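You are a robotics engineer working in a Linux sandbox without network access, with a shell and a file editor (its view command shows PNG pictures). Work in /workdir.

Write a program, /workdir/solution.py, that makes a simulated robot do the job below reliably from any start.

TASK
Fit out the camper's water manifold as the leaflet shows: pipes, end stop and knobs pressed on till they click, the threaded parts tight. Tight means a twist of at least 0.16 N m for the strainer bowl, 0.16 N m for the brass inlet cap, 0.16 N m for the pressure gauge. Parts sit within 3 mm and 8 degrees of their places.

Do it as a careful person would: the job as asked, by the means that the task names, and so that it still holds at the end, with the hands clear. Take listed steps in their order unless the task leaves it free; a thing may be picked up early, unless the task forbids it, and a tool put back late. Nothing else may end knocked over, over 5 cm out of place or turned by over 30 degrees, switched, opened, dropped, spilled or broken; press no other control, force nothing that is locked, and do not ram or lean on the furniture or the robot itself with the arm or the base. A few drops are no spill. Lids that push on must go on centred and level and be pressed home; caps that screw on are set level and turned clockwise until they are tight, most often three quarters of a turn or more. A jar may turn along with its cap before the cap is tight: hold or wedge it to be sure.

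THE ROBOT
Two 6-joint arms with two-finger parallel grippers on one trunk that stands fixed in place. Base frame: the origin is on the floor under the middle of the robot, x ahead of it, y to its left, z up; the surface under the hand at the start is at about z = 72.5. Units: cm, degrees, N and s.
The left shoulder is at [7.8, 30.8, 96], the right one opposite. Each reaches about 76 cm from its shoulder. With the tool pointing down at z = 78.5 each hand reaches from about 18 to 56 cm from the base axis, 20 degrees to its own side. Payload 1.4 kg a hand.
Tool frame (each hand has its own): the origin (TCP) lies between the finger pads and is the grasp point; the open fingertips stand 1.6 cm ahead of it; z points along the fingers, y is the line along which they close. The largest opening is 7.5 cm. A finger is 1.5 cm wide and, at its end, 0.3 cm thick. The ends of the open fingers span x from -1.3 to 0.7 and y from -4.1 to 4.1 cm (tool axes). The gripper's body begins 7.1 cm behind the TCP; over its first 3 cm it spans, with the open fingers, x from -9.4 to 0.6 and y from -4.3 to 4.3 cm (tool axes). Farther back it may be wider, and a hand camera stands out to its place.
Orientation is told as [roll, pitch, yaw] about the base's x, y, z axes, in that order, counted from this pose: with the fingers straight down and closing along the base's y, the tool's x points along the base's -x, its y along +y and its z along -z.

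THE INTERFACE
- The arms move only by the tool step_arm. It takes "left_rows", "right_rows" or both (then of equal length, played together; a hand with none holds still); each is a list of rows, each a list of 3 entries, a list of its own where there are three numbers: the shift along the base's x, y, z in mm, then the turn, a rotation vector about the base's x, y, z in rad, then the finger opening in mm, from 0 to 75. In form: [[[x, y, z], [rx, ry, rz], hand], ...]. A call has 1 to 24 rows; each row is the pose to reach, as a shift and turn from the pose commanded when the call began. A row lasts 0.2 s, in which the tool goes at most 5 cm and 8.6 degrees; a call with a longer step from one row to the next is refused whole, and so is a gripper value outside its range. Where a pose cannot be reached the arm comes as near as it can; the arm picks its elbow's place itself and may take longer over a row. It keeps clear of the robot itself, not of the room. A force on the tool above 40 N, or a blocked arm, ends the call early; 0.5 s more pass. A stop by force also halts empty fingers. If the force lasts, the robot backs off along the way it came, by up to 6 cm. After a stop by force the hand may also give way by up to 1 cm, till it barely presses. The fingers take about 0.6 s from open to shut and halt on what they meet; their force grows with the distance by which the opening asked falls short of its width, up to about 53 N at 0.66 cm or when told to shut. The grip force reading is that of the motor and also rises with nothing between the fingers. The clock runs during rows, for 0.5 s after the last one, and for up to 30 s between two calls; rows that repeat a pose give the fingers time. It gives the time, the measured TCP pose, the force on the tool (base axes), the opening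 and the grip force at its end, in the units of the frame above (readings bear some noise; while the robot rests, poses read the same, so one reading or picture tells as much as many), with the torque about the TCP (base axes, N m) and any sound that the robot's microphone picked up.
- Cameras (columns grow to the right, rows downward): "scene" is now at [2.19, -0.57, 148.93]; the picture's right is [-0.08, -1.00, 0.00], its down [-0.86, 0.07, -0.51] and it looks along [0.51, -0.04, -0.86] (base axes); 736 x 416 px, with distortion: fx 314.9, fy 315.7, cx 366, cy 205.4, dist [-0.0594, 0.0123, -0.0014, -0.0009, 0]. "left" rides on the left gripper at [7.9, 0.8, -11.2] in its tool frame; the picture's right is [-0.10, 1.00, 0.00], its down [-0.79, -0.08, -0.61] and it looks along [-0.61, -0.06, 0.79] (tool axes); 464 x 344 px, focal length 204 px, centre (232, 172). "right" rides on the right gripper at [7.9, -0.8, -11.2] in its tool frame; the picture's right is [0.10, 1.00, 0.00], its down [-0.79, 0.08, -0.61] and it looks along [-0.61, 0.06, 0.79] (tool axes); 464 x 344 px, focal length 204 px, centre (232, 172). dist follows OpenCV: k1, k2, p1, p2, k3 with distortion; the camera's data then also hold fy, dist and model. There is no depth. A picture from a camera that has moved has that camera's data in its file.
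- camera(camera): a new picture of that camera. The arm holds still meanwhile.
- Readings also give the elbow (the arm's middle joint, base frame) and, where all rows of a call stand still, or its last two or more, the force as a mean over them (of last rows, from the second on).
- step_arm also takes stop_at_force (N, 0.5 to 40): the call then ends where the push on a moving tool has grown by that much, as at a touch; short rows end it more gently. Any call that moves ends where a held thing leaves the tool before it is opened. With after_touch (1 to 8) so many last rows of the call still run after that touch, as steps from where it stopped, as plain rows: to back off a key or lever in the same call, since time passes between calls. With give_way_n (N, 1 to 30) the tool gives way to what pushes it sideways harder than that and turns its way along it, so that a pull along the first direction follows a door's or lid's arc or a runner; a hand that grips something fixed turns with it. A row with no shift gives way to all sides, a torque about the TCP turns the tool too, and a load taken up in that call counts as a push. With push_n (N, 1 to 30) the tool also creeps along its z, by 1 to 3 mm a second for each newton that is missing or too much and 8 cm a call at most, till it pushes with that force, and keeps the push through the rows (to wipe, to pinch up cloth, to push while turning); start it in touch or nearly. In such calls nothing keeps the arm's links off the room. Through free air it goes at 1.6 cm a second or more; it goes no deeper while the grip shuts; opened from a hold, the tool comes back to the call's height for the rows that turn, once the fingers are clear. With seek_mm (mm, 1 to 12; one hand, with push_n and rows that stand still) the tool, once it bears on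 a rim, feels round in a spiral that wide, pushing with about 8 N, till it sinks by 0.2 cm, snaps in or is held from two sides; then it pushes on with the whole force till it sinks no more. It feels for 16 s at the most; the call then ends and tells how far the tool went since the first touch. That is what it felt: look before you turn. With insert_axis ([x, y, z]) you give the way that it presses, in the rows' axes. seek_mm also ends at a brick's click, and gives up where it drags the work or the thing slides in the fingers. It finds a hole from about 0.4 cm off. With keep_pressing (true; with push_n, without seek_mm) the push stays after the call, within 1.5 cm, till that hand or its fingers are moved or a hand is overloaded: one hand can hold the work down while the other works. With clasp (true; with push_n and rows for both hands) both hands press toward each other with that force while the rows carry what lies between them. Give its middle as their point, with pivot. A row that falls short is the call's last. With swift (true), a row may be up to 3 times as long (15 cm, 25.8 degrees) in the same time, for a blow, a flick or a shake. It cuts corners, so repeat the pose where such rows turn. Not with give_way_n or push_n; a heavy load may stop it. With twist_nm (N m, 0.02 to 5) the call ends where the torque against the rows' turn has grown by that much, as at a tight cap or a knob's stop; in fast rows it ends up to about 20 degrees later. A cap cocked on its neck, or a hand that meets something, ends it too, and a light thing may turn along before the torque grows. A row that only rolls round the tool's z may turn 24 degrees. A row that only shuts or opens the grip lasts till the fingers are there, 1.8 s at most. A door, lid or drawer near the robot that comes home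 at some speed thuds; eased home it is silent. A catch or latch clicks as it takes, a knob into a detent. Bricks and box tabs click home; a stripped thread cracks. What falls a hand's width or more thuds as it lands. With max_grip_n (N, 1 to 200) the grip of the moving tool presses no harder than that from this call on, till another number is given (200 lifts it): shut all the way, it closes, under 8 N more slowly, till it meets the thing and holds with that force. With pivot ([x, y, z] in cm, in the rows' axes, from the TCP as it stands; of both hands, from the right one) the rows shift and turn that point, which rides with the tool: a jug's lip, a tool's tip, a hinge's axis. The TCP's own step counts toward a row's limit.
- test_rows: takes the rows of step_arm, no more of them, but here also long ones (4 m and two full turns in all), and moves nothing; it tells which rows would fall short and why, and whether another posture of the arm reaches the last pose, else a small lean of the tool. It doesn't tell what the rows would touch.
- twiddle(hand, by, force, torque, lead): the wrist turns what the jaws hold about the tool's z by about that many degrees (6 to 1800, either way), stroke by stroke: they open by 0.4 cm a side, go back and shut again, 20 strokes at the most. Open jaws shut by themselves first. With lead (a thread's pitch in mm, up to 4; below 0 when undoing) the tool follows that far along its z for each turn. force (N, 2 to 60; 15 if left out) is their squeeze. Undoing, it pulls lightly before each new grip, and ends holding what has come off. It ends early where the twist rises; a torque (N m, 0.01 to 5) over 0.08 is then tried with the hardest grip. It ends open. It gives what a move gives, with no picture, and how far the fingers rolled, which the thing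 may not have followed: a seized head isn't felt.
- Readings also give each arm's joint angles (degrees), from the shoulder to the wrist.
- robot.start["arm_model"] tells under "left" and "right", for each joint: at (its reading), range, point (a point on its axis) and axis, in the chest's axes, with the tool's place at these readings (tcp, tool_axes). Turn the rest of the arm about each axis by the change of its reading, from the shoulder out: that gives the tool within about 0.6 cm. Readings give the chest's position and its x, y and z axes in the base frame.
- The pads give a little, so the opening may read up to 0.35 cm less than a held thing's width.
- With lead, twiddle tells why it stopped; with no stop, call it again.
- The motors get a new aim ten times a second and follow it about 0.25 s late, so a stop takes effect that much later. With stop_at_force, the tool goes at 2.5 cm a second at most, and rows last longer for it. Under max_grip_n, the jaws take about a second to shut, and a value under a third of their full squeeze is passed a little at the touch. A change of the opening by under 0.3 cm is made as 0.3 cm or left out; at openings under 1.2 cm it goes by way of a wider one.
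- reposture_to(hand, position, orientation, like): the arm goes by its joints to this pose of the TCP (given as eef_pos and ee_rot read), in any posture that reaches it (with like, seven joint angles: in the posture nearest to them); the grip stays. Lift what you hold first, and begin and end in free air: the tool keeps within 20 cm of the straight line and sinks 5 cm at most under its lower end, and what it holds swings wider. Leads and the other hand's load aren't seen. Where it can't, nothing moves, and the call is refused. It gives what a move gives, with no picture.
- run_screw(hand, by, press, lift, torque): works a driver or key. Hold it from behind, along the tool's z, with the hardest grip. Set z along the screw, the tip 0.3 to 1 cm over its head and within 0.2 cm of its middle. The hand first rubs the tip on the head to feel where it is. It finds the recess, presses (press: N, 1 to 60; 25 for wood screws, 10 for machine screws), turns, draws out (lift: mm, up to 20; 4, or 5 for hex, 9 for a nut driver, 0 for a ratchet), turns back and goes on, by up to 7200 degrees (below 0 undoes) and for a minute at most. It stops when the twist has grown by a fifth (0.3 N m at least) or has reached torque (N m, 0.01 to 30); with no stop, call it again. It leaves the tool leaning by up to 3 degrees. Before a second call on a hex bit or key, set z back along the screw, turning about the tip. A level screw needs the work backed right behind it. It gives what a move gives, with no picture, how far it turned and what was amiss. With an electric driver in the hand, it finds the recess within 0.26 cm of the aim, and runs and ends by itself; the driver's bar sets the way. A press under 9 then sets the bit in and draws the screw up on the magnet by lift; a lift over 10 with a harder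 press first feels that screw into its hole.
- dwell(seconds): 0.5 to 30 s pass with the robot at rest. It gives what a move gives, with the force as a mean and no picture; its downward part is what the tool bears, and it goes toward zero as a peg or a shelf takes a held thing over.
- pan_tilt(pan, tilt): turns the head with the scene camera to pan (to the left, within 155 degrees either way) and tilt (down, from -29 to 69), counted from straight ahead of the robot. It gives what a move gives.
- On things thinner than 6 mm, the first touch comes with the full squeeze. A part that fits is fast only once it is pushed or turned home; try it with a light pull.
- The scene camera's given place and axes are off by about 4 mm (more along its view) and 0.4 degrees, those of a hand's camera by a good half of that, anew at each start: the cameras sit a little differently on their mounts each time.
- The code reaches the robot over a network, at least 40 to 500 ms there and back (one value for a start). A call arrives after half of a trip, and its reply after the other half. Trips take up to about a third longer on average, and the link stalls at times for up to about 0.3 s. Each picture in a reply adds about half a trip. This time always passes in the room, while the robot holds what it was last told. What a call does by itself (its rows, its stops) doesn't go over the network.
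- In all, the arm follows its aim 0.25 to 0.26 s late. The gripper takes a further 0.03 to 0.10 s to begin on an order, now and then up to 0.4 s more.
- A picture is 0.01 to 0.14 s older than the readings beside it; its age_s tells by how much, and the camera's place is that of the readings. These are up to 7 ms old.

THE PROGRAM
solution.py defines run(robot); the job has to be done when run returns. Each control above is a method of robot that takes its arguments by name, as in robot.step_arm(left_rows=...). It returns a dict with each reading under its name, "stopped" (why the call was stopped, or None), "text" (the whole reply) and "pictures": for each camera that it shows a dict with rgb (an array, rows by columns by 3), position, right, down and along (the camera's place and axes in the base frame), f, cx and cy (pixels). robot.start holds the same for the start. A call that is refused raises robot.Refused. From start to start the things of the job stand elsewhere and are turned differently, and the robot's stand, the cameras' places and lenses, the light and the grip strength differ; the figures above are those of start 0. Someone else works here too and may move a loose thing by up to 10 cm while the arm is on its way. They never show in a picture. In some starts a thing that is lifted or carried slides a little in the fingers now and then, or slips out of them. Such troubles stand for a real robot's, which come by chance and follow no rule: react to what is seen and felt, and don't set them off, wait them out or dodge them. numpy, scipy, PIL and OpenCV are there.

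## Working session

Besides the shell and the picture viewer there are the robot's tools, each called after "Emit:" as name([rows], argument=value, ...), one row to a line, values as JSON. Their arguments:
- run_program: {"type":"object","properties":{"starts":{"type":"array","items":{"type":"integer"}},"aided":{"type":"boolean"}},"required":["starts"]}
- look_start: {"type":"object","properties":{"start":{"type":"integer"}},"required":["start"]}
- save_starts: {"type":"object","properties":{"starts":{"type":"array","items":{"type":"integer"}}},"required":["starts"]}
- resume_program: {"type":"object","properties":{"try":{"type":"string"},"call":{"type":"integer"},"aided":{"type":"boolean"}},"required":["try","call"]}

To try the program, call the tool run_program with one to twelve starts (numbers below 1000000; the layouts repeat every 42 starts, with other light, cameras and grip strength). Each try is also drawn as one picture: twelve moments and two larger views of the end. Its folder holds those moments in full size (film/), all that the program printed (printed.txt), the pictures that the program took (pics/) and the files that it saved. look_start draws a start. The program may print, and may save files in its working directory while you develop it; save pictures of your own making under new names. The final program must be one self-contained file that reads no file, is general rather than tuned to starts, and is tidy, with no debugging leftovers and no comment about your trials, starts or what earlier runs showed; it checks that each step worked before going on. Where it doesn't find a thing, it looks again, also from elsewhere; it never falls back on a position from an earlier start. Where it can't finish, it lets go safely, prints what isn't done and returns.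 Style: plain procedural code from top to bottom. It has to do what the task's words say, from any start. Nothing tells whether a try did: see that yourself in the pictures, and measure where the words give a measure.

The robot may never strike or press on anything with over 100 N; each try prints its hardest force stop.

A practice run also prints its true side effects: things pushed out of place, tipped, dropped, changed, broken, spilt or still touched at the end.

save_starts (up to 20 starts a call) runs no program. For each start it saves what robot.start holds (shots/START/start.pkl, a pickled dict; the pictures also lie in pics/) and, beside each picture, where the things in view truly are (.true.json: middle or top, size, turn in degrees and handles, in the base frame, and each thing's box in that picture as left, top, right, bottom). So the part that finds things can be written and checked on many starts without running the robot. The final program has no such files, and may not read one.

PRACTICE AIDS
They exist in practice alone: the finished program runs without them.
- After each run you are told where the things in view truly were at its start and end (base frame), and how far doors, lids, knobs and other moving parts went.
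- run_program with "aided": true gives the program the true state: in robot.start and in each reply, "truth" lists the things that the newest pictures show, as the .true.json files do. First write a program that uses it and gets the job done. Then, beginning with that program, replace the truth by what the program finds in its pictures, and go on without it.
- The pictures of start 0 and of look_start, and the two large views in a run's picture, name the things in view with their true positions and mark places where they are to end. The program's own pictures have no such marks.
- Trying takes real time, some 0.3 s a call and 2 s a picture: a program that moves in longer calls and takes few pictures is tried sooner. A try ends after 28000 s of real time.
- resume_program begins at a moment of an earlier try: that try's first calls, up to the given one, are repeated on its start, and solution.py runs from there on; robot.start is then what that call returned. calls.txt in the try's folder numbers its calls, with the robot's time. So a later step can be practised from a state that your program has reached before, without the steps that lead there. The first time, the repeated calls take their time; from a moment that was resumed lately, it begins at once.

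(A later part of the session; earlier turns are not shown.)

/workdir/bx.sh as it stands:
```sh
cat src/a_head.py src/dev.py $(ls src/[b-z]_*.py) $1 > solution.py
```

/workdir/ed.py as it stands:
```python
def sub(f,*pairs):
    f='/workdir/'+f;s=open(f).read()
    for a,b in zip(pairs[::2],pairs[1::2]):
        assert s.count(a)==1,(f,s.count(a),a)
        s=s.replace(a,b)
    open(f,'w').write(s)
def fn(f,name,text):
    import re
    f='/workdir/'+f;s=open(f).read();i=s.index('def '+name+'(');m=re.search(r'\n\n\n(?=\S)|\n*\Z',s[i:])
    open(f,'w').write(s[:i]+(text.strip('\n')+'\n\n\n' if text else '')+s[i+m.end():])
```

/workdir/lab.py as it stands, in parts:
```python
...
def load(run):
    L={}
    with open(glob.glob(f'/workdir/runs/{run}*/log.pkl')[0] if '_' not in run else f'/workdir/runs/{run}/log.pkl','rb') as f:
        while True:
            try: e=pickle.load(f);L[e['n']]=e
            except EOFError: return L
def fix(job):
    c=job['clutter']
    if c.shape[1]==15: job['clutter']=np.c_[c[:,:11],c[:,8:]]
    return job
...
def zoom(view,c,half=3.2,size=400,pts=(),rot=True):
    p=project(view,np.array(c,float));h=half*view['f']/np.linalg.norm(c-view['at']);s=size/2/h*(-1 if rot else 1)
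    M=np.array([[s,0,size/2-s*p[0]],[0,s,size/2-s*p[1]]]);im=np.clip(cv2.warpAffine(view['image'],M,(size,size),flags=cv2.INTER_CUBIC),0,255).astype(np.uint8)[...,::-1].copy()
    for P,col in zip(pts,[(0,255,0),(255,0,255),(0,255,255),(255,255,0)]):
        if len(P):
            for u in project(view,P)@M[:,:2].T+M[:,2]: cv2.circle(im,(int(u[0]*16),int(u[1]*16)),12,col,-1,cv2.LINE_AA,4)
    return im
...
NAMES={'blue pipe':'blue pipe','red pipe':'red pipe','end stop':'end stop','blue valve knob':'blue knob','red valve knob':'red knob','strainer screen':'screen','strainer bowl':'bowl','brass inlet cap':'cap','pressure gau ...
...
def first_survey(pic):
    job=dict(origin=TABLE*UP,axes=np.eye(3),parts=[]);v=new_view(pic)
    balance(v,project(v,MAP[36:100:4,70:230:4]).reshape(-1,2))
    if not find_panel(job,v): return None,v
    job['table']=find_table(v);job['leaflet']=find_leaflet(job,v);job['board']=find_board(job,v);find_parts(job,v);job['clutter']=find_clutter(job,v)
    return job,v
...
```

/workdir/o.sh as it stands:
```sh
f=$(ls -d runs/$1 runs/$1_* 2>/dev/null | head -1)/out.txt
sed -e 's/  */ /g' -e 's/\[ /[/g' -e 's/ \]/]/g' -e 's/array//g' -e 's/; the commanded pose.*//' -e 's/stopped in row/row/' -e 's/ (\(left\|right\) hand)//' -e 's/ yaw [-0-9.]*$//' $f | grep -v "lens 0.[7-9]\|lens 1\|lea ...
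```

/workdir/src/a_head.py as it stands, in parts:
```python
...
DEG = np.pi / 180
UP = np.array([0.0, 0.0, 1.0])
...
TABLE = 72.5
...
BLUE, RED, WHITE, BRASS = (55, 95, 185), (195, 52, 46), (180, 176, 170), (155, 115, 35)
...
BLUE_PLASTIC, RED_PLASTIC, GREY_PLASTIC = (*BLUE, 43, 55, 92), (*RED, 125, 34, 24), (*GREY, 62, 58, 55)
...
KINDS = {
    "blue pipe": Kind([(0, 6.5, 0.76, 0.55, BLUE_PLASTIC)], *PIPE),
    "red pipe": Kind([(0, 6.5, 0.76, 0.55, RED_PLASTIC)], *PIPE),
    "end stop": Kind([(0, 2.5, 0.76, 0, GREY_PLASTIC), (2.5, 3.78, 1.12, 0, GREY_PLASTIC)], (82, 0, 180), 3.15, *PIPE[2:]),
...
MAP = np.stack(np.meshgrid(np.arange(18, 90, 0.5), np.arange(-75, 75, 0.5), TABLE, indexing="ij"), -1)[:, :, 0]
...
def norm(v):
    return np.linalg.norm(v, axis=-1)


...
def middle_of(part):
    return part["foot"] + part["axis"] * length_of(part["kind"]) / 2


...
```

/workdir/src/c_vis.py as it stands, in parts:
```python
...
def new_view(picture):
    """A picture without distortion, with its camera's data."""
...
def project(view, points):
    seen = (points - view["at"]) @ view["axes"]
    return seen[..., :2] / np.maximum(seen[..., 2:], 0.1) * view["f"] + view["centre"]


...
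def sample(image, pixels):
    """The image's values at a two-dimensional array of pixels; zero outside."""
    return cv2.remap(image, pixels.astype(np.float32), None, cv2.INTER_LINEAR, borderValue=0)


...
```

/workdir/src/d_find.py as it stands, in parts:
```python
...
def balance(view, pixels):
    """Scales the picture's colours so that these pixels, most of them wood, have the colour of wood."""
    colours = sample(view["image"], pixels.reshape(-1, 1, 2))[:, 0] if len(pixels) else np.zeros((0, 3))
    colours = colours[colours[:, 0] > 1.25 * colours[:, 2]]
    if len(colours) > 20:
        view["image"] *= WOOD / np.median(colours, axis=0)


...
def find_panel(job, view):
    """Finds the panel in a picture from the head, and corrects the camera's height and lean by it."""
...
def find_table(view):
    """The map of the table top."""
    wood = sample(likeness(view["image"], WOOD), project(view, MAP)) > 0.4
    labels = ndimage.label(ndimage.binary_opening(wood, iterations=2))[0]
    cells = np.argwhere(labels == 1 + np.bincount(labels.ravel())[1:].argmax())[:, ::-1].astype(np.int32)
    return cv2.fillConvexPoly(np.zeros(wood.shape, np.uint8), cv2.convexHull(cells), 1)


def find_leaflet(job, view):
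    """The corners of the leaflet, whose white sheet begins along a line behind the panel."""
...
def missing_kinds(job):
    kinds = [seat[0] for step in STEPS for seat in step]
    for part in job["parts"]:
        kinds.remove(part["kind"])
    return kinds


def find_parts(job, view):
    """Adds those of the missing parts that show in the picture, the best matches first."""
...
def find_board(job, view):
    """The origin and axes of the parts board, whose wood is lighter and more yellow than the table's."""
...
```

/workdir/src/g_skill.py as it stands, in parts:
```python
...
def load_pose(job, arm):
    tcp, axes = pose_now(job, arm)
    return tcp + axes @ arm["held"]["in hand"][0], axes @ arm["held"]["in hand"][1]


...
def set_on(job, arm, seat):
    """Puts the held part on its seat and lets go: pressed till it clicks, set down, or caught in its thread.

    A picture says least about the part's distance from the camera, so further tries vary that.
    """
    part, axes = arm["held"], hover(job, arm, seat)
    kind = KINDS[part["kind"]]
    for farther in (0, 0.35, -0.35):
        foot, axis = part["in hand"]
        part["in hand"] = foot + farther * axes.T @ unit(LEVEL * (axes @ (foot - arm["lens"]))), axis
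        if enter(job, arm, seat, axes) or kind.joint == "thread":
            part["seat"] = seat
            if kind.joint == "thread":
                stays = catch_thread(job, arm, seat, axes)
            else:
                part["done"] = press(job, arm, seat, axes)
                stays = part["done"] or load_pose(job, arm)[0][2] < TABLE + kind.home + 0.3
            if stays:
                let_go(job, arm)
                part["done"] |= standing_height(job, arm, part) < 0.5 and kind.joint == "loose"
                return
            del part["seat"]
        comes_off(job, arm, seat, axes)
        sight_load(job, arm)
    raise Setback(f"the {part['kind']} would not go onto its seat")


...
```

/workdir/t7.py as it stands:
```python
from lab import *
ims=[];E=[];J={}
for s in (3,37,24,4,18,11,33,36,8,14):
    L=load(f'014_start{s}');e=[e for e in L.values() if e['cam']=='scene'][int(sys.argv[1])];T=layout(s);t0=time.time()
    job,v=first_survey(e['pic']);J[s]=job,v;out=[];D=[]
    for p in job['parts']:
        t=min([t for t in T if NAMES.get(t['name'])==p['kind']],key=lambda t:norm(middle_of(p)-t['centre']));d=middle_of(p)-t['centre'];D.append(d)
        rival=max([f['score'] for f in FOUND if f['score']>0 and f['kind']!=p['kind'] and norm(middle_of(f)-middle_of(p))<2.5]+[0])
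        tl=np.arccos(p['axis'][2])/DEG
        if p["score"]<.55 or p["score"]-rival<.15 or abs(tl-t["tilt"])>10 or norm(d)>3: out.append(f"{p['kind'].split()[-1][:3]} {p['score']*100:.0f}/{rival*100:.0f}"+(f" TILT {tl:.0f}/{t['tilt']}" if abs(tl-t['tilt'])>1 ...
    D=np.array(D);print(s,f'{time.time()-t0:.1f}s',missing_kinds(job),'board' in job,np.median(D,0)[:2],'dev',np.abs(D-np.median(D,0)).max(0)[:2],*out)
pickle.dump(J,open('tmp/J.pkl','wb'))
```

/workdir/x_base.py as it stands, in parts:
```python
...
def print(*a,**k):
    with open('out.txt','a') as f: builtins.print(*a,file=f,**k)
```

```bash
cd /workdir && export OMP_NUM_THREADS=1 && python - <<'EOF'
from ed import *
sub('src/g_skill.py','''stays = part["done"] or load_pose(job, arm)[0][2] < TABLE + kind.home + 0.3''','''stays = part["done"] or kind.joint == "loose" or load_pose(job, arm)[0][2] < TABLE + kind.home + 0.2''')
EOF
sh bx.sh; python t7.py 0; cat > t31.py <<'EOF'
from lab import *
from multiprocessing import Pool
def one(run):
    O=[]
    for e in load(run).values():
        if e['cam']!='scene': continue
        job=fix(copy.deepcopy(e['job']));v=new_view(e['pic']);balance(v,project(v,MAP[36:100:4,70:230:4]));t0=time.time()
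        if not find_panel(job,v): O.append(f'{run}:{e["n"]} NO PANEL');continue
        if 'table' not in job: job['table']=find_table(v)
        job['leaflet'],job['board']=find_leaflet(job,v),find_board(job,v);n0=len(job['parts']);find_parts(job,v);out=[]
        for p in job['parts'][n0:]:
            T=[t for t in e['truth'] if NAMES.get(t['name'])==p['kind']]
            if not T: out.append(p['kind']+' not in truth');continue
            t=min(T,key=lambda t:norm(middle_of(p)-t['centre']));d=middle_of(p)-t['centre'];tl=np.arccos(p['axis'][2])/DEG
            rival=max([f['score'] for f in FOUND if f['kind']!=p['kind'] and norm(middle_of(f)-middle_of(p))<2.5]+[0])
            if p["score"]<.5 or p["score"]-rival<.1 or abs(tl-t["tilt"])>10 or norm(d)>3: out.append(f"{p['kind'].split()[-1][:3]} {p['score']*100:.0f}/{rival*100:.0f}"+(f" TILT {tl:.0f}/{t['tilt']}" if abs(tl-t['tilt'])>10 else '')+(' WRONG' if norm(d)>3 else ''))
        O.append(' '.join([f'{run}:{e["n"]} {time.time()-t0:.0f}s',str(missing_kinds(job) or '')]+out))
    return O
runs=sorted(os.path.basename(r) for a in sys.argv[1:] for r in glob.glob(f'runs/{a}*') if os.path.exists(r+'/log.pkl'))
with Pool(2) as p:
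    for O in p.map(one,runs): print(*O,sep='\n')
EOF
python t31.py 021 022
```

```text
3 14.0s [] True [-0.53 -0.7 ] dev [1.58 0.21] gau 72/49 TILT 0/46 pip 46/37 scr 46/55 pip 45/36
37 17.7s [] True [0.14 0.69] dev [0.62 0.17] sto 73/60 scr 62/56 gau 53/57 pip 47/38 pip 46/39
24 12.1s [] True [-0.18  0.47] dev [0.49 0.23] pip 66/53 scr 61/60 pip 51/36 pip 49/34
4 12.3s [] True [ 0.17 -0.19] dev [0.58 0.24] scr 53/49 pip 52/34 pip 47/35
18 13.4s [] True [-0.2   0.07] dev [0.21 0.24] scr 66/56 pip 63/51 pip 60/54
11 13.2s [] True [0.14 0.31] dev [0.33 0.2 ] sto 71/58 pip 69/54 pip 68/54 scr 56/47 pip 49/38 pip 47/38
33 16.9s [] True [-0.19  0.31] dev [0.26 0.21] scr 69/60 pip 61/54 pip 53/34 pip 53/32
36 15.5s [] True [1.05 0.38] dev [0.35 0.14] sto 72/58 pip 68/53 scr 52/45
8 12.8s [] True [-0.1   0.06] dev [0.29 0.18] sto 73/61 scr 60/57 pip 50/35 pip 48/37
14 14.8s [] True [-0.34  0.05] dev [0.41 0.15] pip 64/53 scr 59/56 pip 53/35
021_start1:4 12s  pip 60/53 scr 57/58 pip 46/36 pip 42/34
021_start10:3 16s 
021_start17:4 13s  scr 57/53 pip 55/50 pip 48/30
021_start17:32 14s  scr 58/54 pip 57/50 pip 49/31
021_start17:50 14s  scr 59/54 pip 57/50 pip 48/30
021_start17:61 14s  scr 58/54 pip 56/50 pip 48/30
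021_start17:706 1s 
021_start17:741 1s 
021_start17:791 1s 
021_start17:818 1s 
021_start17:868 1s 
021_start22:3 12s  scr 57/51
021_start22:52 12s  scr 54/51
021_start27:4 13s  scr 52/46 pip 47/37 pip 46/36
021_start27:488 2s  gau 36/0
021_start27:496 1s  gau 35/0
021_start27:503 2s ['gauge']
021_start27:510 2s  gau 35/0
021_start27:518 2s  gau 35/0
021_start3:4 15s  gau 72/49 TILT 0/46 pip 46/36 scr 46/52 pip 43/36
021_start3:465 2s  gau 73/0 TILT 0/46
021_start3:476 2s  gau 73/0 TILT 0/46
021_start3:492 2s  gau 73/0 TILT 0/46
021_start3:502 2s  gau 73/0 TILT 0/46
021_start3:512 2s  gau 73/0 TILT 0/46
021_start37:3 17s  scr 62/58 gau 52/57 pip 46/39 pip 46/38
021_start37:515 2s 
021_start37:523 2s 
021_start37:539 3s 
021_start37:574 2s 
021_start37:590 2s 
021_start4:4 13s  scr 53/49 pip 48/36
021_start4:37 14s  scr 53/50 pip 48/36
021_start4:308 4s 
021_start5:3 14s  pip 63/54 scr 50/46 pip 48/31
021_start8:4 13s  scr 57/56 pip 49/34 pip 47/34
022_start0:3 17s  scr 58/58
022_start0:42 1s 
022_start0:71 1s 
022_start0:99 1s 
022_start0:115 1s 
022_start0:147 1s 
022_start0:175 1s 
022_start0:204 1s 
022_start11:4 13s  scr 55/46 pip 50/39 pip 47/38
022_start11:42 1s 
022_start11:60 1s 
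022_start11:90 1s 
022_start11:114 1s 
022_start11:140 1s 
022_start11:166 1s 
022_start11:195 1s 
022_start12:4 14s  pip 63/53 scr 55/45
022_start12:43 1s 
022_start12:71 1s 
022_start12:98 1s 
022_start12:115 1s 
022_start12:132 1s 
022_start12:158 1s 
022_start12:192 1s 
022_start13:4 12s  scr 50/50 pip 47/41 pip 46/37
022_start13:40 1s 
022_start13:59 1s 
022_start13:88 1s 
022_start13:116 1s 
022_start13:146 1s 
022_start13:176 1s 
022_start13:208 1s 
022_start2:3 13s 
022_start2:40 1s 
022_start2:77 1s 
022_start2:105 1s 
022_start2:134 1s 
022_start2:163 1s 
022_start6:4 13s  scr 52/50
022_start6:41 1s 
022_start6:59 1s 
022_start6:88 1s 
022_start6:122 1s 
022_start6:148 1s 
022_start6:178 1s 
022_start7:5 14s  pip 60/53 scr 57/49
022_start7:59 1s 
022_start7:89 1s 
022_start7:114 1s 
022_start7:144 1s 
022_start7:178 1s 
022_start9:4 14s  pip 63/54 scr 48/46
022_start9:41 1s 
022_start9:60 1s 
022_start9:89 1s 
022_start9:123 1s 
022_start9:156 1s 
022_start9:183 1s 
```

```bash
cd /workdir && export OMP_NUM_THREADS=1 && python t20.py "(0,0.7)" pipe && python - <<'EOF'
from ed import *
sub('src/a_head.py','0.55, BLUE_PLASTIC)]','0.55, BLUE)]','0.55, RED_PLASTIC)]','0.55, RED)]')
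EOF
python t20.py "(0,0.7)" pipe; python t28.py | grep pipe; python t31.py 021_start1 021_start3 021_start8 | grep ":[34] "
```

```text
pipe 0 125 mean [ 0.45 -0.04 -0.21 -0.37  0.85] sd [0.95 0.38 0.74 1.04] bad 2 1 multi 5
pipe 0.7 125 mean [ 0.43 -0.05 -0.23 -0.4   0.86] sd [1.01 0.38 0.73 1.28] bad 2 1 multi 124
pipe 0 125 mean [ 0.33 -0.05 -0.09 -0.53  0.84] sd [0.98 0.37 0.89 1.19] bad 3 2 multi 4
pipe 0.7 125 mean [ 0.32 -0.05 -0.12 -0.39  0.84] sd [0.96 0.38 0.79 1.11] bad 1 2 multi 124
pipe 37 mean [0.69 0.21 0.73 0.43 0.6  0.76 0.97 0.23] sd [1.45 0.81 0.36] min [0.38 0.26] []
021_start1:4 12s ['blue pipe'] pip 60/53 scr 57/58 pip 35/36
021_start10:3 16s  pip 46/35 pip 46/35
021_start17:4 15s  scr 57/53 pip 56/50 pip 41/30 pip 37/30
021_start3:4 15s ['blue pipe', 'blue pipe'] gau 72/49 TILT 0/46 scr 46/52
021_start37:3 16s ['blue pipe', 'blue pipe'] scr 62/58 gau 52/57
021_start8:4 12s ['blue pipe'] scr 57/56 pip 33/34
```

```bash
cd /workdir && export OMP_NUM_THREADS=1 && python - <<'EOF'
from ed import *
sub('src/a_head.py','0.55, BLUE)]','0.55, BLUE_PLASTIC)]','0.55, RED)]','0.55, RED_PLASTIC)]')
EOF
cat > t32.py <<'EOF'
from lab import *
ims=[]
for run in ('021_start1','021_start3','021_start37','021_start8'):
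    e=[e for e in load(run).values() if e['cam']=='scene'][0];job,v=first_survey(e['pic'])
    P=[p for p in job['parts'] if 'pipe' in p['kind']];print([(p['kind'],round(p['score'],2),sample(v['image'],project(v,(p['foot']+4.5*UP)[None,None]))[0,0].round()) for p in P])
    ims.append(zoom(v,job['board'][0]+3*UP,9,320,[np.array([p['foot']+6.5*UP for p in P])],rot=False))
cv2.imwrite('tmp/a.png',np.hstack(ims))
EOF
python t32.py
```

```text
[('red pipe', np.float64(0.65), array([117.,  32.,  22.], dtype=float32)), ('red pipe', np.float64(0.6), array([124.,  36.,  25.], dtype=float32)), ('blue pipe', np.float64(0.46), array([ 42.,  55., 100.], dtype=float32)), ('blue pipe', np.float64(0.42), array([ 43.,  56., 104.], dtype=float32))]
[('red pipe', np.float64(0.71), array([121.,  37.,  25.], dtype=float32)), ('red pipe', np.float64(0.69), array([122.,  38.,  25.], dtype=float32)), ('blue pipe', np.float64(0.46), array([ 43.,  54., 101.], dtype=float32)), ('blue pipe', np.float64(0.43), array([ 47.,  56., 100.], dtype=float32))]
[('red pipe', np.float64(0.73), array([110.,  33.,  22.], dtype=float32)), ('red pipe', np.float64(0.68), array([122.,  37.,  23.], dtype=float32)), ('blue pipe', np.float64(0.46), array([38., 50., 91.], dtype=float32)), ('blue pipe', np.float64(0.46), array([35., 47., 85.], dtype=float32))]
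[('red pipe', np.float64(0.74), array([111.,  32.,  20.], dtype=float32)), ('red pipe', np.float64(0.69), array([122.,  34.,  21.], dtype=float32)), ('blue pipe', np.float64(0.49), array([36., 50., 94.], dtype=float32)), ('blue pipe', np.float64(0.47), array([ 44.,  59., 103.], dtype=float32))]
```

View /workdir/tmp/a.png

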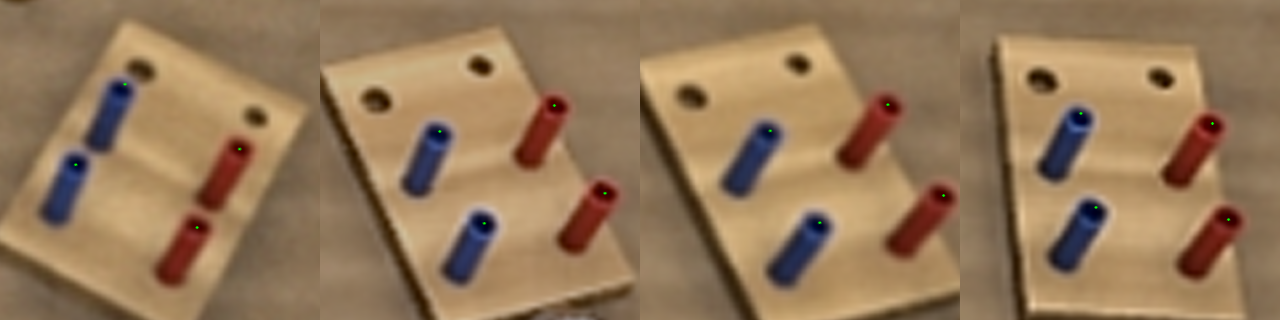

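```bash
cd /workdir && sh bx.sh && python -c "import solution" && rm -rf src_023 && cp -r src src_023 && df -h /workdir | tail -1 && du -sh runs
```

```text
/dev/vda        252G  5.1G   77G   7% /
2.6G	runs
```

Emit:
run_program(starts=[3,37,27,22,0,2,6,7], aided=true)

```text
start 3: the program ran to its end; ended at 2192 s after 728 calls; force stops 0; side effects: none; picture: runs/023_start3/film.png
truly, at the start (base frame, cm): strainer screen middle [64.1, 24.2, 74.3], turned -42.0 degrees; blue pipe middle [40.8, -23.7, 76.3], turned -75.0 degrees; blue valve knob middle [36.4, 25.6, 73.6], turned -80.0 degrees; blue pipe middle [46.0, -22.2, 76.3], turned -75.0 degrees; blue valve knob middle [30.9, 30.1, 73.6], turned -90.0 degrees; red pipe middle [42.5, -30.0, 76.3], turned -75.0 degrees; red valve knob middle [57.6, 29.4, 73.6], turned -117.0 degrees; red pipe middle [47.8, -28.6, 76.3], turned -75.0 degrees; red valve knob middle [47.2, 30.4, 73.6], turned -80.0 degrees; end stop middle [61.3, 9.3, 73.5], turned -92.0 degrees; strainer bowl middle [34.9, 16.9, 74.7], turned 144.0 degrees; brass inlet cap middle [35.0, 0.6, 73.2], turned 101.0 degrees; pressure gauge middle [36.7, -28.3, 74.1], turned 28.0 degrees; manifold panel middle [49.4, 3.0, 75.4], turned -90.0 degrees; parts board middle [46.9, -25.4, 73.5], turned -75.0 degrees
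truly, at the end (base frame, cm): strainer screen middle [53.6, 14.7, 78.5], turned -53.0 degrees; blue pipe middle [53.9, 8.4, 79.4], turned -48.0 degrees; blue valve knob middle [46.0, 3.9, 78.4], turned -129.0 degrees; blue pipe middle [53.8, 3.7, 79.4], turned -54.0 degrees; blue valve knob middle [46.1, 8.6, 78.4], turned -147.0 degrees; red pipe middle [53.5, -5.7, 79.4], turned -46.0 degrees; red valve knob middle [45.9, -0.8, 78.4], turned -172.0 degrees; red pipe middle [53.6, -1.0, 79.4], turned -45.0 degrees; red valve knob middle [45.7, -5.5, 78.4], turned -124.0 degrees; end stop middle [53.4, -10.6, 78.0], turned 180.0 degrees; strainer bowl middle [53.7, 14.7, 78.9], turned 172.0 degrees; brass inlet cap middle [45.9, 14.9, 77.5], turned 167.0 degrees; pressure gauge middle [45.5, -10.9, 79.2], turned 116.0 degrees; pump head middle [37.5, -60.0, 75.0], turned -90.0 degrees; furred valve plate middle [49.5, -61.0, 73.1], turned -90.0 degrees

start 37: the program ran to its end; ended at 2106 s after 737 calls; force stops 0; side effects: none; picture: runs/023_start37/film.png
truly, at the start (base frame, cm): strainer screen middle [54.5, 33.2, 74.3], turned -33.0 degrees; blue pipe middle [40.3, -33.8, 76.3], turned -76.0 degrees; blue valve knob middle [56.4, 15.6, 73.6], turned -95.0 degrees; blue pipe middle [45.6, -32.5, 76.3], turned -76.0 degrees; blue valve knob middle [36.5, 15.3, 73.6], turned -56.0 degrees; red pipe middle [41.9, -40.2, 76.3], turned -76.0 degrees; red valve knob middle [43.9, 16.6, 73.6], turned 32.0 degrees; red pipe middle [47.1, -38.9, 76.3], turned -76.0 degrees; red valve knob middle [51.6, 25.5, 73.6], turned -66.0 degrees; strainer bowl middle [37.5, 5.8, 74.7], turned 133.0 degrees; brass inlet cap middle [34.2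, -3.9, 73.2], turned 77.0 degrees; pressure gauge middle [35.9, -42.9, 74.6], turned 115.0 degrees; parts board middle [46.4, -35.7, 73.5], turned -76.0 degrees; manifold panel middle [54.3, -7.0, 75.4], turned -90.0 degrees
truly, at the end (base frame, cm): strainer screen middle [57.6, 4.4, 78.5], turned -59.0 degrees; blue pipe middle [57.8, -6.6, 79.4], turned -49.0 degrees; blue valve knob middle [50.1, -1.7, 78.4], turned -131.0 degrees; blue pipe middle [57.9, -1.9, 79.4], turned -37.0 degrees; blue valve knob middle [50.0, -6.4, 78.4], turned -68.0 degrees; red pipe middle [57.6, -16.0, 79.4], turned -49.0 degrees; red valve knob middle [49.8, -15.8, 78.4], turned -2.0 degrees; red pipe middle [57.7, -11.3, 79.4], turned -45.0 degrees; red valve knob middle [49.9, -11.1, 78.4], turned -109.0 degrees; end stop middle [57.5, -20.9, 78.0], turned -59.0 degrees; strainer bowl middle [57.6, 4.4, 78.9], turned 153.0 degrees; brass inlet cap middle [49.8, 4.6, 77.5], turned 110.0 degrees; pressure gauge middle [49.7, -21.2, 79.2], turned -73.0 degrees; pump head middle [42.5, -70.0, 75.0], turned -90.0 degrees; parts board middle [46.2, -35.6, 73.5], turned -77.0 degrees

start 27: the program ran to its end; ended at 2051 s after 713 calls; force stops 0; side effects: none; picture: runs/023_start27/film.png
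truly, at the start (base frame, cm): strainer screen middle [34.8, 32.7, 74.3], turned -129.0 degrees; blue pipe middle [34.4, -29.6, 76.3], turned -77.0 degrees; blue valve knob middle [44.0, 20.6, 73.6], turned 99.0 degrees; blue pipe middle [39.7, -28.3, 76.3], turned -77.0 degrees; blue valve knob middle [32.0, 26.1, 73.6], turned 149.0 degrees; red pipe middle [36.0, -36.0, 76.3], turned -77.0 degrees; red valve knob middle [62.8, 14.6, 73.6], turned 151.0 degrees; red pipe middle [41.2, -34.7, 76.3], turned -77.0 degrees; red valve knob middle [46.8, 29.9, 73.6], turned -146.0 degrees; end stop middle [47.9, -23.5, 73.6], turned 159.0 degrees; strainer bowl middle [35.7, 18.5, 74.7], turned -152.0 degrees; brass inlet cap middle [32.1, -11.9, 73.2], turned -27.0 degrees; pressure gauge middle [56.2, -39.4, 74.2], turned 123.0 degrees; parts board middle [40.5, -31.5, 73.5], turned -77.0 degrees; manifold panel middle [49.3, -2.0, 75.4], turned -90.0 degrees; pump head middle [37.5, -65.0, 75.0], turned -90.0 degrees
truly, at the end (base frame, cm): strainer screen middle [53.2, 9.3, 78.5], turned -162.0 degrees; blue pipe middle [52.9, -1.7, 79.4], turned -48.0 degrees; blue valve knob middle [45.1, -1.2, 78.4], turned 58.0 degrees; blue pipe middle [53.2, 2.9, 79.4], turned -45.0 degrees; blue valve knob middle [45.4, 3.5, 78.4], turned 102.0 degrees; red pipe middle [52.2, -11.1, 79.4], turned -142.0 degrees; red valve knob middle [44.8, -5.9, 78.4], turned 121.0 degrees; red pipe middle [52.6, -6.4, 79.4], turned -41.0 degrees; red valve knob middle [44.5, -10.6, 78.4], turned 164.0 degrees; end stop middle [51.9, -16.0, 78.0], turned -90.0 degrees; strainer bowl middle [53.2, 9.3, 78.9], turned -151.0 degrees; brass inlet cap middle [45.4, 9.8, 77.5], turned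 -20.0 degrees; pressure gauge middle [44.1, -16.0, 79.2], turned 177.0 degrees; pump head middle [37.5, -65.0, 75.0], turned -90.0 degrees; parts board middle [40.4, -31.6, 73.5], turned -76.0 degrees; furred valve plate middle [49.5, -66.0, 73.1], turned -90.0 degrees

start 22: the program ran to its end; ended at 2205 s after 736 calls; force stops 0; side effects: none; picture: runs/023_start22/film.png
truly, at the start (base frame, cm): strainer screen middle [31.1, 39.8, 74.3], turned -57.0 degrees; blue pipe middle [33.7, -22.1, 76.3], turned -80.0 degrees; blue valve knob middle [41.3, 30.6, 73.6], turned -113.0 degrees; blue pipe middle [39.0, -21.2, 76.3], turned -80.0 degrees; blue valve knob middle [47.6, 26.0, 73.6], turned 143.0 degrees; red pipe middle [34.8, -28.6, 76.3], turned -80.0 degrees; red valve knob middle [33.6, 15.9, 73.6], turned -65.0 degrees; red pipe middle [40.1, -27.7, 76.3], turned -80.0 degrees; red valve knob middle [51.9, 38.5, 73.6], turned 19.0 degrees; end stop middle [63.4, 0.0, 73.5], turned 173.0 degrees; strainer bowl middle [35.0, 32.7, 74.7], turned -7.0 degrees; brass inlet cap middle [31.5, -37.5, 73.2], turned -175.0 degrees; pressure gauge middle [64.4, -16.5, 74.2], turned -140.0 degrees; parts board middle [39.5, -24.5, 73.5], turned -80.0 degrees; manifold panel middle [49.4, 3.0, 75.4], turned -90.0 degrees
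truly, at the end (base frame, cm): strainer screen middle [53.6, 14.6, 78.5], turned -101.0 degrees; blue pipe middle [53.9, 8.4, 79.4], turned -42.0 degrees; blue valve knob middle [46.1, 8.4, 78.4], turned -175.0 degrees; blue pipe middle [53.9, 3.7, 79.4], turned -66.0 degrees; blue valve knob middle [46.1, 3.7, 78.4], turned 91.0 degrees; red pipe middle [53.8, -5.7, 79.4], turned -59.0 degrees; red valve knob middle [46.0, -5.7, 78.4], turned -91.0 degrees; red pipe middle [53.8, -1.0, 79.4], turned -56.0 degrees; red valve knob middle [46.0, -1.0, 78.4], turned -45.0 degrees; end stop middle [53.8, -10.6, 78.0], turned 151.0 degrees; strainer bowl middle [53.6, 14.7, 78.9], turned -6.0 degrees; brass inlet cap middle [45.8, 14.7, 77.5], turned -49.0 degrees; pressure gauge middle [46.0, -11.1, 79.2], turned -110.0 degrees; pump head middle [37.5, -60.0, 75.0], turned -90.0 degrees; furred valve plate middle [49.5, -61.0, 73.1], turned -90.0 degrees
Looking things over again, since the fingers did not get hold of the gauge.

start 0: the program ran to its end; ended at 2079 s after 726 calls; force stops 0; side effects: none; picture: runs/023_start0/film.png
truly, at the start (base frame, cm): strainer screen middle [57.3, 30.2, 74.3], turned -94.0 degrees; blue pipe middle [41.6, -29.5, 76.3], turned -91.0 degrees; blue valve knob middle [42.0, 17.3, 73.6], turned 163.0 degrees; blue pipe middle [47.0, -29.5, 76.3], turned -91.0 degrees; blue valve knob middle [43.2, 26.9, 73.6], turned -168.0 degrees; red pipe middle [41.5, -36.1, 76.3], turned -91.0 degrees; red valve knob middle [35.1, 10.2, 73.6], turned 39.0 degrees; red pipe middle [46.9, -36.1, 76.3], turned -91.0 degrees; red valve knob middle [48.9, 23.5, 73.6], turned -159.0 degrees; strainer bowl middle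 [56.9, 16.8, 74.7], turned -18.0 degrees; brass inlet cap middle [33.6, -6.8, 73.2], turned -131.0 degrees; pressure gauge middle [34.3, -27.0, 74.2], turned 2.0 degrees; parts board middle [47.0, -32.8, 73.5], turned -91.0 degrees; manifold panel middle [49.3, -7.0, 75.4], turned -90.0 degrees
truly, at the end (base frame, cm): strainer screen middle [53.2, 4.3, 78.5], turned -124.0 degrees; blue pipe middle [53.3, -6.7, 79.4], turned -68.0 degrees; blue valve knob middle [45.5, -6.5, 78.4], turned 125.0 degrees; blue pipe middle [53.5, -2.0, 79.4], turned -63.0 degrees; blue valve knob middle [45.7, -1.8, 78.4], turned 141.0 degrees; red pipe middle [52.9, -16.1, 79.4], turned -65.0 degrees; red valve knob middle [45.1, -15.9, 78.4], turned 37.0 degrees; red pipe middle [53.1, -11.4, 79.4], turned -62.0 degrees; red valve knob middle [45.3, -11.2, 78.4], turned 159.0 degrees; end stop middle [52.8, -21.0, 78.0], turned 129.0 degrees; strainer bowl middle [53.3, 4.3, 78.9], turned -21.0 degrees; brass inlet cap middle [45.5, 4.6, 77.5], turned -73.0 degrees; pressure gauge middle [45.0, -21.2, 79.2], turned 37.0 degrees; pump head middle [37.5, -70.0, 75.0], turned -90.0 degrees

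start 2: the program ran to its end; ended at 1978 s after 712 calls; force stops 0; side effects: none; picture: runs/023_start2/film.png
truly, at the start (base frame, cm): strainer screen middle [57.7, 30.6, 74.3], turned 101.0 degrees; blue pipe middle [44.0, -21.8, 76.3], turned -100.0 degrees; blue valve knob middle [50.8, 23.5, 73.6], turned -96.0 degrees; blue pipe middle [49.3, -22.7, 76.3], turned -100.0 degrees; blue valve knob middle [41.2, 35.0, 73.6], turned -44.0 degrees; red pipe middle [42.8, -28.3, 76.3], turned -100.0 degrees; red valve knob middle [35.6, 26.6, 73.6], turned -166.0 degrees; red pipe middle [48.1, -29.2, 76.3], turned -100.0 degrees; red valve knob middle [51.5, 35.8, 73.6], turned -78.0 degrees; end stop middle [64.0, -26.6, 73.5], turned 1.0 degrees; strainer bowl middle [68.7, 38.1, 74.7], turned 156.0 degrees; brass inlet cap middle [42.7, -11.4, 73.2], turned 27.0 degrees; pressure gauge middle [69.6, -9.3, 74.2], turned -115.0 degrees; pump head middle [42.5, -60.0, 75.0], turned -90.0 degrees; furred valve plate middle [54.5, -61.0, 73.1], turned -90.0 degrees; parts board middle [48.7, -26.0, 73.5], turned -100.0 degrees
truly, at the end (base frame, cm): strainer screen middle [58.1, 14.6, 78.5], turned 95.0 degrees; blue pipe middle [58.3, 8.3, 79.4], turned -70.0 degrees; blue valve knob middle [50.4, 3.8, 78.4], turned -138.0 degrees; blue pipe middle [58.2, 3.6, 79.4], turned -77.0 degrees; blue valve knob middle [50.5, 8.5, 78.4], turned -103.0 degrees; red pipe middle [58.0, -5.8, 79.4], turned -79.0 degrees; red valve knob middle [50.3, -0.9, 78.4], turned 150.0 degrees; red pipe middle [58.1, -1.1, 79.4], turned -77.0 degrees; red valve knob middle [50.2, -5.6, 78.4], turned -123.0 degrees; end stop middle [57.9, -10.7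, 78.0], turned 124.0 degrees; strainer bowl middle [58.1, 14.6, 78.9], turned 143.0 degrees; brass inlet cap middle [50.3, 14.8, 77.5], turned 53.0 degrees; pressure gauge middle [50.1, -11.0, 79.2], turned -133.0 degrees; pump head middle [42.5, -60.0, 75.0], turned -90.0 degrees
Looking things over again, since the gauge is not where it was seen.

start 6: the program ran to its end; ended at 2489 s after 805 calls; force stops 0; side effects: none; picture: runs/023_start6/film.png
truly, at the start (base frame, cm): strainer screen middle [46.7, 13.0, 74.3], turned 38.0 degrees; blue pipe middle [51.6, -12.3, 76.3], turned -79.0 degrees; blue valve knob middle [47.8, 35.3, 73.6], turned -73.0 degrees; blue pipe middle [56.9, -11.3, 76.3], turned -79.0 degrees; blue valve knob middle [50.0, 52.0, 73.6], turned -66.0 degrees; red pipe middle [52.8, -18.8, 76.3], turned -79.0 degrees; red valve knob middle [44.6, 22.0, 73.6], turned 135.0 degrees; red pipe middle [58.1, -17.8, 76.3], turned -79.0 degrees; red valve knob middle [44.8, 41.8, 73.6], turned -96.0 degrees; end stop middle [51.6, -27.7, 73.5], turned -66.0 degrees; strainer bowl middle [40.2, 29.6, 74.7], turned 30.0 degrees; brass inlet cap middle [45.9, 3.5, 73.2], turned 49.0 degrees; pressure gauge middle [38.9, -11.6, 74.2], turned -156.0 degrees; manifold panel middle [59.4, 13.0, 75.4], turned -90.0 degrees; parts board middle [57.5, -14.5, 73.5], turned -79.0 degrees
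truly, at the end (base frame, cm): strainer screen middle [61.3, 24.9, 78.5], turned 57.0 degrees; blue pipe middle [61.5, 18.6, 79.4], turned -50.0 degrees; blue valve knob middle [53.7, 18.9, 78.4], turned -132.0 degrees; blue pipe middle [61.4, 13.9, 79.4], turned -58.0 degrees; blue valve knob middle [53.6, 14.2, 78.4], turned -142.0 degrees; red pipe middle [61.2, 9.2, 79.4], turned -55.0 degrees; red valve knob middle [53.4, 9.5, 78.4], turned 98.0 degrees; red pipe middle [61.1, 4.5, 79.4], turned -68.0 degrees; red valve knob middle [53.3, 4.8, 78.4], turned -145.0 degrees; end stop middle [60.9, -0.3, 78.0], turned -164.0 degrees; strainer bowl middle [61.3, 25.0, 78.9], turned 31.0 degrees; brass inlet cap middle [53.5, 25.2, 77.5], turned 91.0 degrees; pressure gauge middle [53.1, -0.6, 79.2], turned -143.0 degrees; pump head middle [47.5, -50.0, 75.0], turned -90.0 degrees

start 7: the program ran to its end; ended at 1986 s after 720 calls; force stops 0; side effects: none; picture: runs/023_start7/film.png
truly, at the start (base frame, cm): strainer screen middle [35.3, 10.9, 74.3], turned 65.0 degrees; blue pipe middle [41.0, -25.8, 76.3], turned -80.0 degrees; blue valve knob middle [49.8, 31.2, 73.6], turned -47.0 degrees; blue pipe middle [46.3, -24.9, 76.3], turned -80.0 degrees; blue valve knob middle [60.5, 35.2, 73.6], turned 23.0 degrees; red pipe middle [42.1, -32.3, 76.3], turned -80.0 degrees; red valve knob middle [31.2, 16.6, 73.6], turned 67.0 degrees; red pipe middle [47.4, -31.4, 76.3], turned -80.0 degrees; red valve knob middle [33.4, 37.7, 73.6], turned -150.0 degrees; end stop middle [69.3, -20.6, 73.5], turned 114.0 degrees; strainer bowl middle [63.1, 16.8, 74.7], turned 75.0 degrees; brass inlet cap middle [34.5, 3.1, 73.2], turned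 101.0 degrees; pressure gauge middle [32.3, -8.3, 74.2], turned -69.0 degrees; manifold panel middle [49.4, 3.0, 75.4], turned -90.0 degrees; parts board middle [46.8, -28.1, 73.5], turned -80.0 degrees
truly, at the end (base frame, cm): strainer screen middle [53.3, 14.6, 78.5], turned 80.0 degrees; blue pipe middle [53.7, 8.4, 79.4], turned -49.0 degrees; blue valve knob middle [45.8, 3.7, 78.4], turned -108.0 degrees; blue pipe middle [53.6, 3.7, 79.4], turned -51.0 degrees; blue valve knob middle [45.9, 8.4, 78.4], turned -32.0 degrees; red pipe middle [53.6, -5.7, 79.4], turned -49.0 degrees; red valve knob middle [45.8, -5.7, 78.4], turned 39.0 degrees; red pipe middle [53.6, -1.0, 79.4], turned -45.0 degrees; red valve knob middle [45.8, -1.0, 78.4], turned 136.0 degrees; end stop middle [53.5, -10.6, 78.0], turned 136.0 degrees; strainer bowl middle [53.4, 14.7, 78.9], turned 80.0 degrees; brass inlet cap middle [45.6, 14.7, 77.5], turned 163.0 degrees; pressure gauge middle [45.7, -11.1, 79.2], turned -53.0 degrees; pump head middle [37.5, -60.0, 75.0], turned -90.0 degrees; furred valve plate middle [49.5, -61.0, 73.1], turned -90.0 degrees
```

```bash
cd /workdir && cat > sm.py <<'EOF'
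import sys,glob,re
for d in sorted(sum([glob.glob(f'runs/{a}*') for a in sys.argv[1:]],[])):
    try: L=open(d+'/out.txt').read().split('\n')
    except Exception: continue
    o=[];pr=[];st=None
    for l in L:
        w=l.split()
        if len(w)<2: continue
        if w[1]=='probe': pr.append((float(w[2]),float(w[3])))
        elif w[1]=='stroke': st=w[3]
        elif w[1]=='SITS' and st: o.append(f'{w[2][:3]}{st}:'+'/'.join(f'{p[0]:.1f}' for p in pr[-2:]));st=None
        elif w[1]=='SETBACK': o.append(f'<{w[0]} '+' '.join(w[2:])[:60]+'>')
        elif w[1]=='NOT': o.append(w[0]+'NOTENT')
        elif w[1]=='entered' and int(w[2])>5: o.append(f'{w[0]}ent{w[2]}')
        elif w[1]=='pressed' and (float(w[2])>25 or (w[3]=='0' and w[2]!='2.5')): o.append(f'{w[0]}pr{w[2]}/{w[3]}')
        elif 'MULTI' in l: o.append(w[0]+'MULTI')
        elif w[1]=='sight':
            m=re.search(r'ax \[(.*?)\].*margin (\S+).*tilt (\S+)',l)
            if m:
                ax=list(map(float,m[1].split()));import math
                t=0 if len(ax)==2 else math.degrees(math.acos(max(-1,min(1,ax[2]))))
                if abs(t-float(m[3]))>20: o.append(f'{w[0]}TILT{w[2][:3]}{t:.0f}/{m[3]}')
    print(d[5:],'plans',sum('PLAN' in l for l in L),*o)
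EOF
python sm.py 023
```

```text
023_start0 plans 14 [36]MULTI [360]TILTbow92/0 bow1063:1.6/1.9 [487]TILTgau46/0 gau1423:0.9/0.7 cap1061:2.4/0.9
023_start2 plans 14 [355]NOTENT bow1060:2.0/1.2 <[458] the gauge is not where it was seen> gau1429:0.9/1.1 cap1061:2.8/1.8
023_start22 plans 15 bow1062:2.9/0.5 <[509] the fingers did not get hold of the gauge> gau1419:1.3/1.9 cap1062:3.0/1.9
023_start27 plans 14 [178]MULTI [372]ent6 bow1062:0.8/1.4 gau1421:0.5/0.5 cap1062:2.6/2.0
023_start3 plans 16 [63]MULTI [81]pr37.5/0 [399]NOTENT bow1063:2.8/1.7 gau1421:1.0/0.5 cap1063:2.4/2.0
023_start37 plans 14 bow1064:1.2/0.9 gau1424:0.6/0.6 cap1061:2.2/0.7
023_start6 plans 14 bow1060:0.6/0.5 gau1429:2.1/1.4 cap1061:2.7/1.1
023_start7 plans 14 [385]NOTENT bow1060:1.9/0.4 gau1422:0.9/1.1 cap1064:2.9/2.5
```

```bash
cd /workdir && cat > w.sh <<'EOF'
sh o.sh $1 | awk -v a=$2 -v b=$3 '{n=substr($1,2)+0; if(n>=a && n<=b) print}' | grep -v "probe\|stroke " | cut -c1-${W:-170}
EOF
sh w.sh 023_start3 20 112; echo; sh w.sh 023_start22 490 530; echo; sh w.sh 023_start7 362 392
```

```text
[22] PLAN ('end stop', 4.0, -13.5) left phi 112 y 0.0 pad 2.45 pick 4.31 total 17.84 from [59.25 7.45] to (([34.94, -7.38, 73.26]), ([-0.5 , -0.86, 0.14]))
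[28] sight end stop ax [0.75 0.64 0.17] 0.81 0.66 True margin 0.33 | err [-6.1 -7.5 -0.4] tilt 81 71.9
[32] low end stop ax [0.72 0.67 0.16] 0.89 by [0.49 -1.32 0.4] 0.0 | err [-6.1 -8.3 -0.1] tilt 81 71.9
[39] load end stop ax [-0.5 -0.86 0.07] 0.61 slid [0.3 0.21 -1.42] | err [-5.8 -7.5 3.7] tilt 84 72.6
[42] PLAN ('end stop', 4.0, -13.5) right phi -32 y 0.0 pad 0.0 pick 1.64 total 5.83 from [35.23 -7.65] to None
[48] locate right 0.22 53 drift [0. 0. -0.]
[48] locate right 0.7 156 drift [2.59 2.52 -0.08]
[48] sight end stop ax [-0.48 -0.86 0.15] 0.72 0.72 True margin 0.16 | err [-5.3 -4.6 -0.2] tilt 81 71.7
[48] PLAN ('end stop', 4.0, -13.5) right phi -32 y 0.0 pad 0.39 pick 1.88 total 6.07 from [35.08 -7.13] to None
[51] sight end stop ax [-0.5 -0.85 0.14] 0.75 0.71 True margin 0.38 | err [-4.4 -3.9 -0.4] tilt 81 71.7
[54] low end stop ax [-0.51 -0.85 0.14] 0.79 by [0.2 0.38 -0.33] 0.0 | err [-4.3 -3.4 -0.8] tilt 81 71.7
[61] load end stop ax [0.3 -0.5] 0.86 slid [-0.27 0.04 0.27] | err [-4.6 -4.5 1.9] tilt 0 78.9
[63] load end stop ax [5.9 -7.4] 0.57 slid [-11.97 1.42 4.95] MULTI | err [-8.6 -1.6 -9.2] tilt 1 78.4
[66] entered 2 [-0.7 0.37 -10.91]
[81] >> {} ['row 6: the arm was blocked C=M'] [52.57, -10.29, 81.88] F [-3.0, -2.2, 4.3] M [0.02, -0.06, -0.09] w 2.13 52.3
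[81] pressed 37.5 0 [-0. -3.7 5.97] [-3.0, -2.2, 4.3]
[83] pull [-0.86 0.4 -1.12]
[84] locate right 0.94 73 drift [-0.93 -2.27 0.24]
[84] load end stop ax [2.7 -0.8] 0.72 slid [0.52 0.07 0.24] | err [-8. -4.2 -10.5] tilt 8 77.6
[85] entered 0 [-8.66 5.96 -18.44]
[90] >> {} ['heard: snap'] [52.55, -9.83, 79.77] F [-1.5, 0.2, 13.9] M [0.12, -0.11, 0.07] w 2.13 51.7
[90] pressed 12.5 1 [-9.17 6.49 -16.91] [-1.5, 0.2, 13.9]
[94] SITS end stop ax [-0.4 -0.2] 0.84 [-0.89 1.05 0.88] | err [-4.4 -5.9 0.8] tilt 0 76.1
[94] PLAN ('blue pipe', 4.0, 5.5) right phi 36 y 0.0 pad 0.0 pick 0.87 total 4.32 from [40.12 -24.36] to None
[97] settle [-5.62 3.11 -18.74] 1 49.36
[99] sight blue pipe ax [-0.3 0.1] 0.59 0.75 True margin 0.24 | err [-3.5 -5.4 0.5] tilt 0 73.1
[102] low blue pipe ax [0.4 0.2] 0.82 by [-0.32 -0.18 -0.22] 0.0 | err [-3.4 -5.5 0.2] tilt 0 73.1
[109] load blue pipe ax [0.6 0.8] 0.93 slid [0.04 -0.15 -0.54] | err [-2.6 -6.7 -0.2] tilt 1 79.3
[111] load blue pipe ax [0.5 0.4] 0.85 slid [0.56 -0.16 -0.9] | err [-2.9 -6.2 -0.5] tilt 2 78.4

[492] load gauge ax [0.6 0.6] 0.52 slid [0.04 0.22 -0.46] | err [-10.7 0.2 0.2] tilt 1 78.7
[494] entered 1 [-1.31 -0.91 -2.37]
[496] pull [-0.41 -0.05 -0.18]
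[499] SITS gauge ax [-1.4 1.2] 0.58 [0.41 -0.47 6.04] | err [-8.7 0.2 0.5] tilt 0 78.0
[499] STROKES right phi 0 pad 0.0 arc 152 36.17
[503] settle [4.96 2.48 18.88] 0.09 -17.09
[504] settle [4.95 2.18 18.76] 0.09 -17.09
[506] settle [4.93 2.78 19.12] 0.09 -16.99
[507] settle [4.72 2.88 18.95] 0.09 -16.99
[508] grasp 0.0 4.12
[509] SETBACK the fingers did not get hold of the gauge
[512] STROKES right phi 0 pad 0.0 arc 152 29.41

[365] load bowl ax [0.3 0.3] 0.85 slid [-0.58 -0.09 -0.2] | err [-5.8 -3.6 0.2] tilt 0 83.1
[367] load bowl ax [-0.3 0.2] 0.77 slid [-0.84 -0.08 -0.27] | err [-5.1 -3.1 1.3] tilt 0 80.7
[369] pull [0.27 -0.18 1.25]
[370] load bowl ax [0.5 0.3] 0.8 slid [-0.29 -0.18 -0.33] | err [-5.9 -3.3 0.3] tilt 0 78.7
[385] NOT entered [-1.81 0.21 -1.45]
[387] pull [-0.17 0.04 -0.03]
[390] SITS bowl ax [-1.7 1.2] 0.94 [1.1 -0.74 5.55] | err [-4. -4.4 -1.] tilt 0 77.3
[390] STROKES left phi 16 pad 0.0 arc 152 33.43
```

```bash
cd /workdir && export OMP_NUM_THREADS=1 && cat pv.py mv.py | head -40; python pv.py 023_3:61 023_3:63 023_22:502 023_22:505; python mv.py 023_start22 499 509
```

```text
from lab import *
# pv.py RUN:n ... : zoom round the TCP with the model's outline of the nearest part
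ims=[];half=float(os.environ.get('H',4));size=int(os.environ.get('S',220));C={}
for a in sys.argv[1:]:
    r,n=a.split(':');n=int(n);L=C[r]=C.get(r) or load(r.replace('_','_start'))
    job,arm,v=view_of(L[n]);tcp,ax=v['tool'];nxt=L[min([k for k in L if k>n] or [n])]['job']
    if arm['held']:
        h=nxt['arms'][arm['hand']]['held'] or arm['held'];f,a=h['in hand'];p=dict(kind=h['kind'],foot=tcp+ax@f,axis=ax@a)
    else: p=min(nxt['parts'] if len(nxt['parts'])>=len(job['parts']) else job['parts'],key=lambda p:norm((middle_of(p)-tcp)*[1,1,.3]))
    P=edge_pts(v,p['kind'],p['foot'],p['axis'])
    a=zoom(v,middle_of(p),half,size);cv2.putText(a,f'{r}:{n}',(4,16),0,.5,(0,255,255));ims.append(np.vstack([a,zoom(v,middle_of(p),half,size,[P,panel_edges(job,v)[0]])]))
cv2.imwrite('tmp/a.png',np.hstack(ims))
from lab import *
def moves(run):
    M={}
    with open(f'/workdir/runs/{run}/moves.pkl','rb') as f:
        while True:
            try: e=pickle.load(f);M[e['n']]=e
            except EOFError: return M
if __name__=='__main__':
    M=moves(sys.argv[1])
    for n in range(int(sys.argv[2]),int(sys.argv[3])+1):
        if n in M:
            e=M[n];r=e['r'];h=e['hand'];q=inverse(h,*read_pose(r,h))
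            T=[(t['centre'],t['tilt']) for t in r.get('truth',[]) if any(a in t['name'] for a in sys.argv[4:]) and norm(np.array(t['centre'])-r[h+'_eef_pos'])<(6 if t['size'][0]<5 else 40)]
            print(n,h[0],round(r['time_s']),'aim',forward(h,e['aim'])[0],'read',r[h+'_eef_pos'],'q',(q/DEG).round(0),'dq',((q-e['aim'])/DEG).round(1),'F',r[h+'_contact_force'],r[h+'_width'],*T)
500 r 1503 aim [ 45.32 -11.21  83.24] read [45.59, -11.35, 83.92] q [ 31.  47. -20. -26.  -0.  70.] dq [-0.5 -0.6 -0.6  0.6  0.4  0.2] F [-3.4, -2.5, 0.2] 5.42
501 r 1508 aim [ 45.32 -11.21  83.24] read [45.45, -11.16, 83.43] q [ 31.  48. -20. -25.  -0.  70.] dq [-0.3  0.2 -1.   0.8  0.7  0.5] F [0.1, -0.6, -0.1] 5.42
503 r 1513 aim [ 45.37 -11.2   81.25] read [45.86, -10.95, 83.1] q [ 31.  48. -18. -28.  -1.  70.] dq [-0.1 -1.9 -1.2  1.4  0.2  0.1] F [1.4, 1.5, 7.1] 5.42
504 r 1518 aim [ 45.37 -11.2   81.25] read [45.86, -10.98, 83.09] q [ 31.  48. -18. -28.  -1.  70.] dq [-0.1 -1.8 -1.3  1.4  0.   0.1] F [-0.8, -0.8, 6.4] 5.42
506 r 1522 aim [ 45.38 -11.28  81.2 ] read [45.87, -11.0, 83.09] q [ 31.  48. -19. -28.  -1.  70.] dq [ 0.  -1.6 -1.7  1.8 -0.2  0. ] F [1.2, 1.1, 6.1] 5.42
507 r 1527 aim [ 45.38 -11.28  81.2 ] read [45.85, -10.99, 83.07] q [ 31.  48. -18. -28.  -1.  70.] dq [ 0.1 -1.8 -1.3  1.4 -0.3  0. ] F [-1.1, 1.0, 7.8] 5.42
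508 r 1530 aim [ 45.42 -11.25  81.37] read [45.2, -11.18, 83.08] q [ 31.  48. -18. -27.  -1.  70.] dq [ 0.1 -1.6 -1.2  2.8  0.3 -0.3] F [-3.6, -1.0, 7.4] 0.0
509 r 1531 aim [ 45.42 -11.25  81.37] read [47.38, -10.63, 83.25] q [ 31.  48. -18. -32.  -2.  71.] dq [-0.1 -1.8 -1.3 -2.  -1.3  0.6] F [-0.3, -0.3, 4.9] 5.42
```

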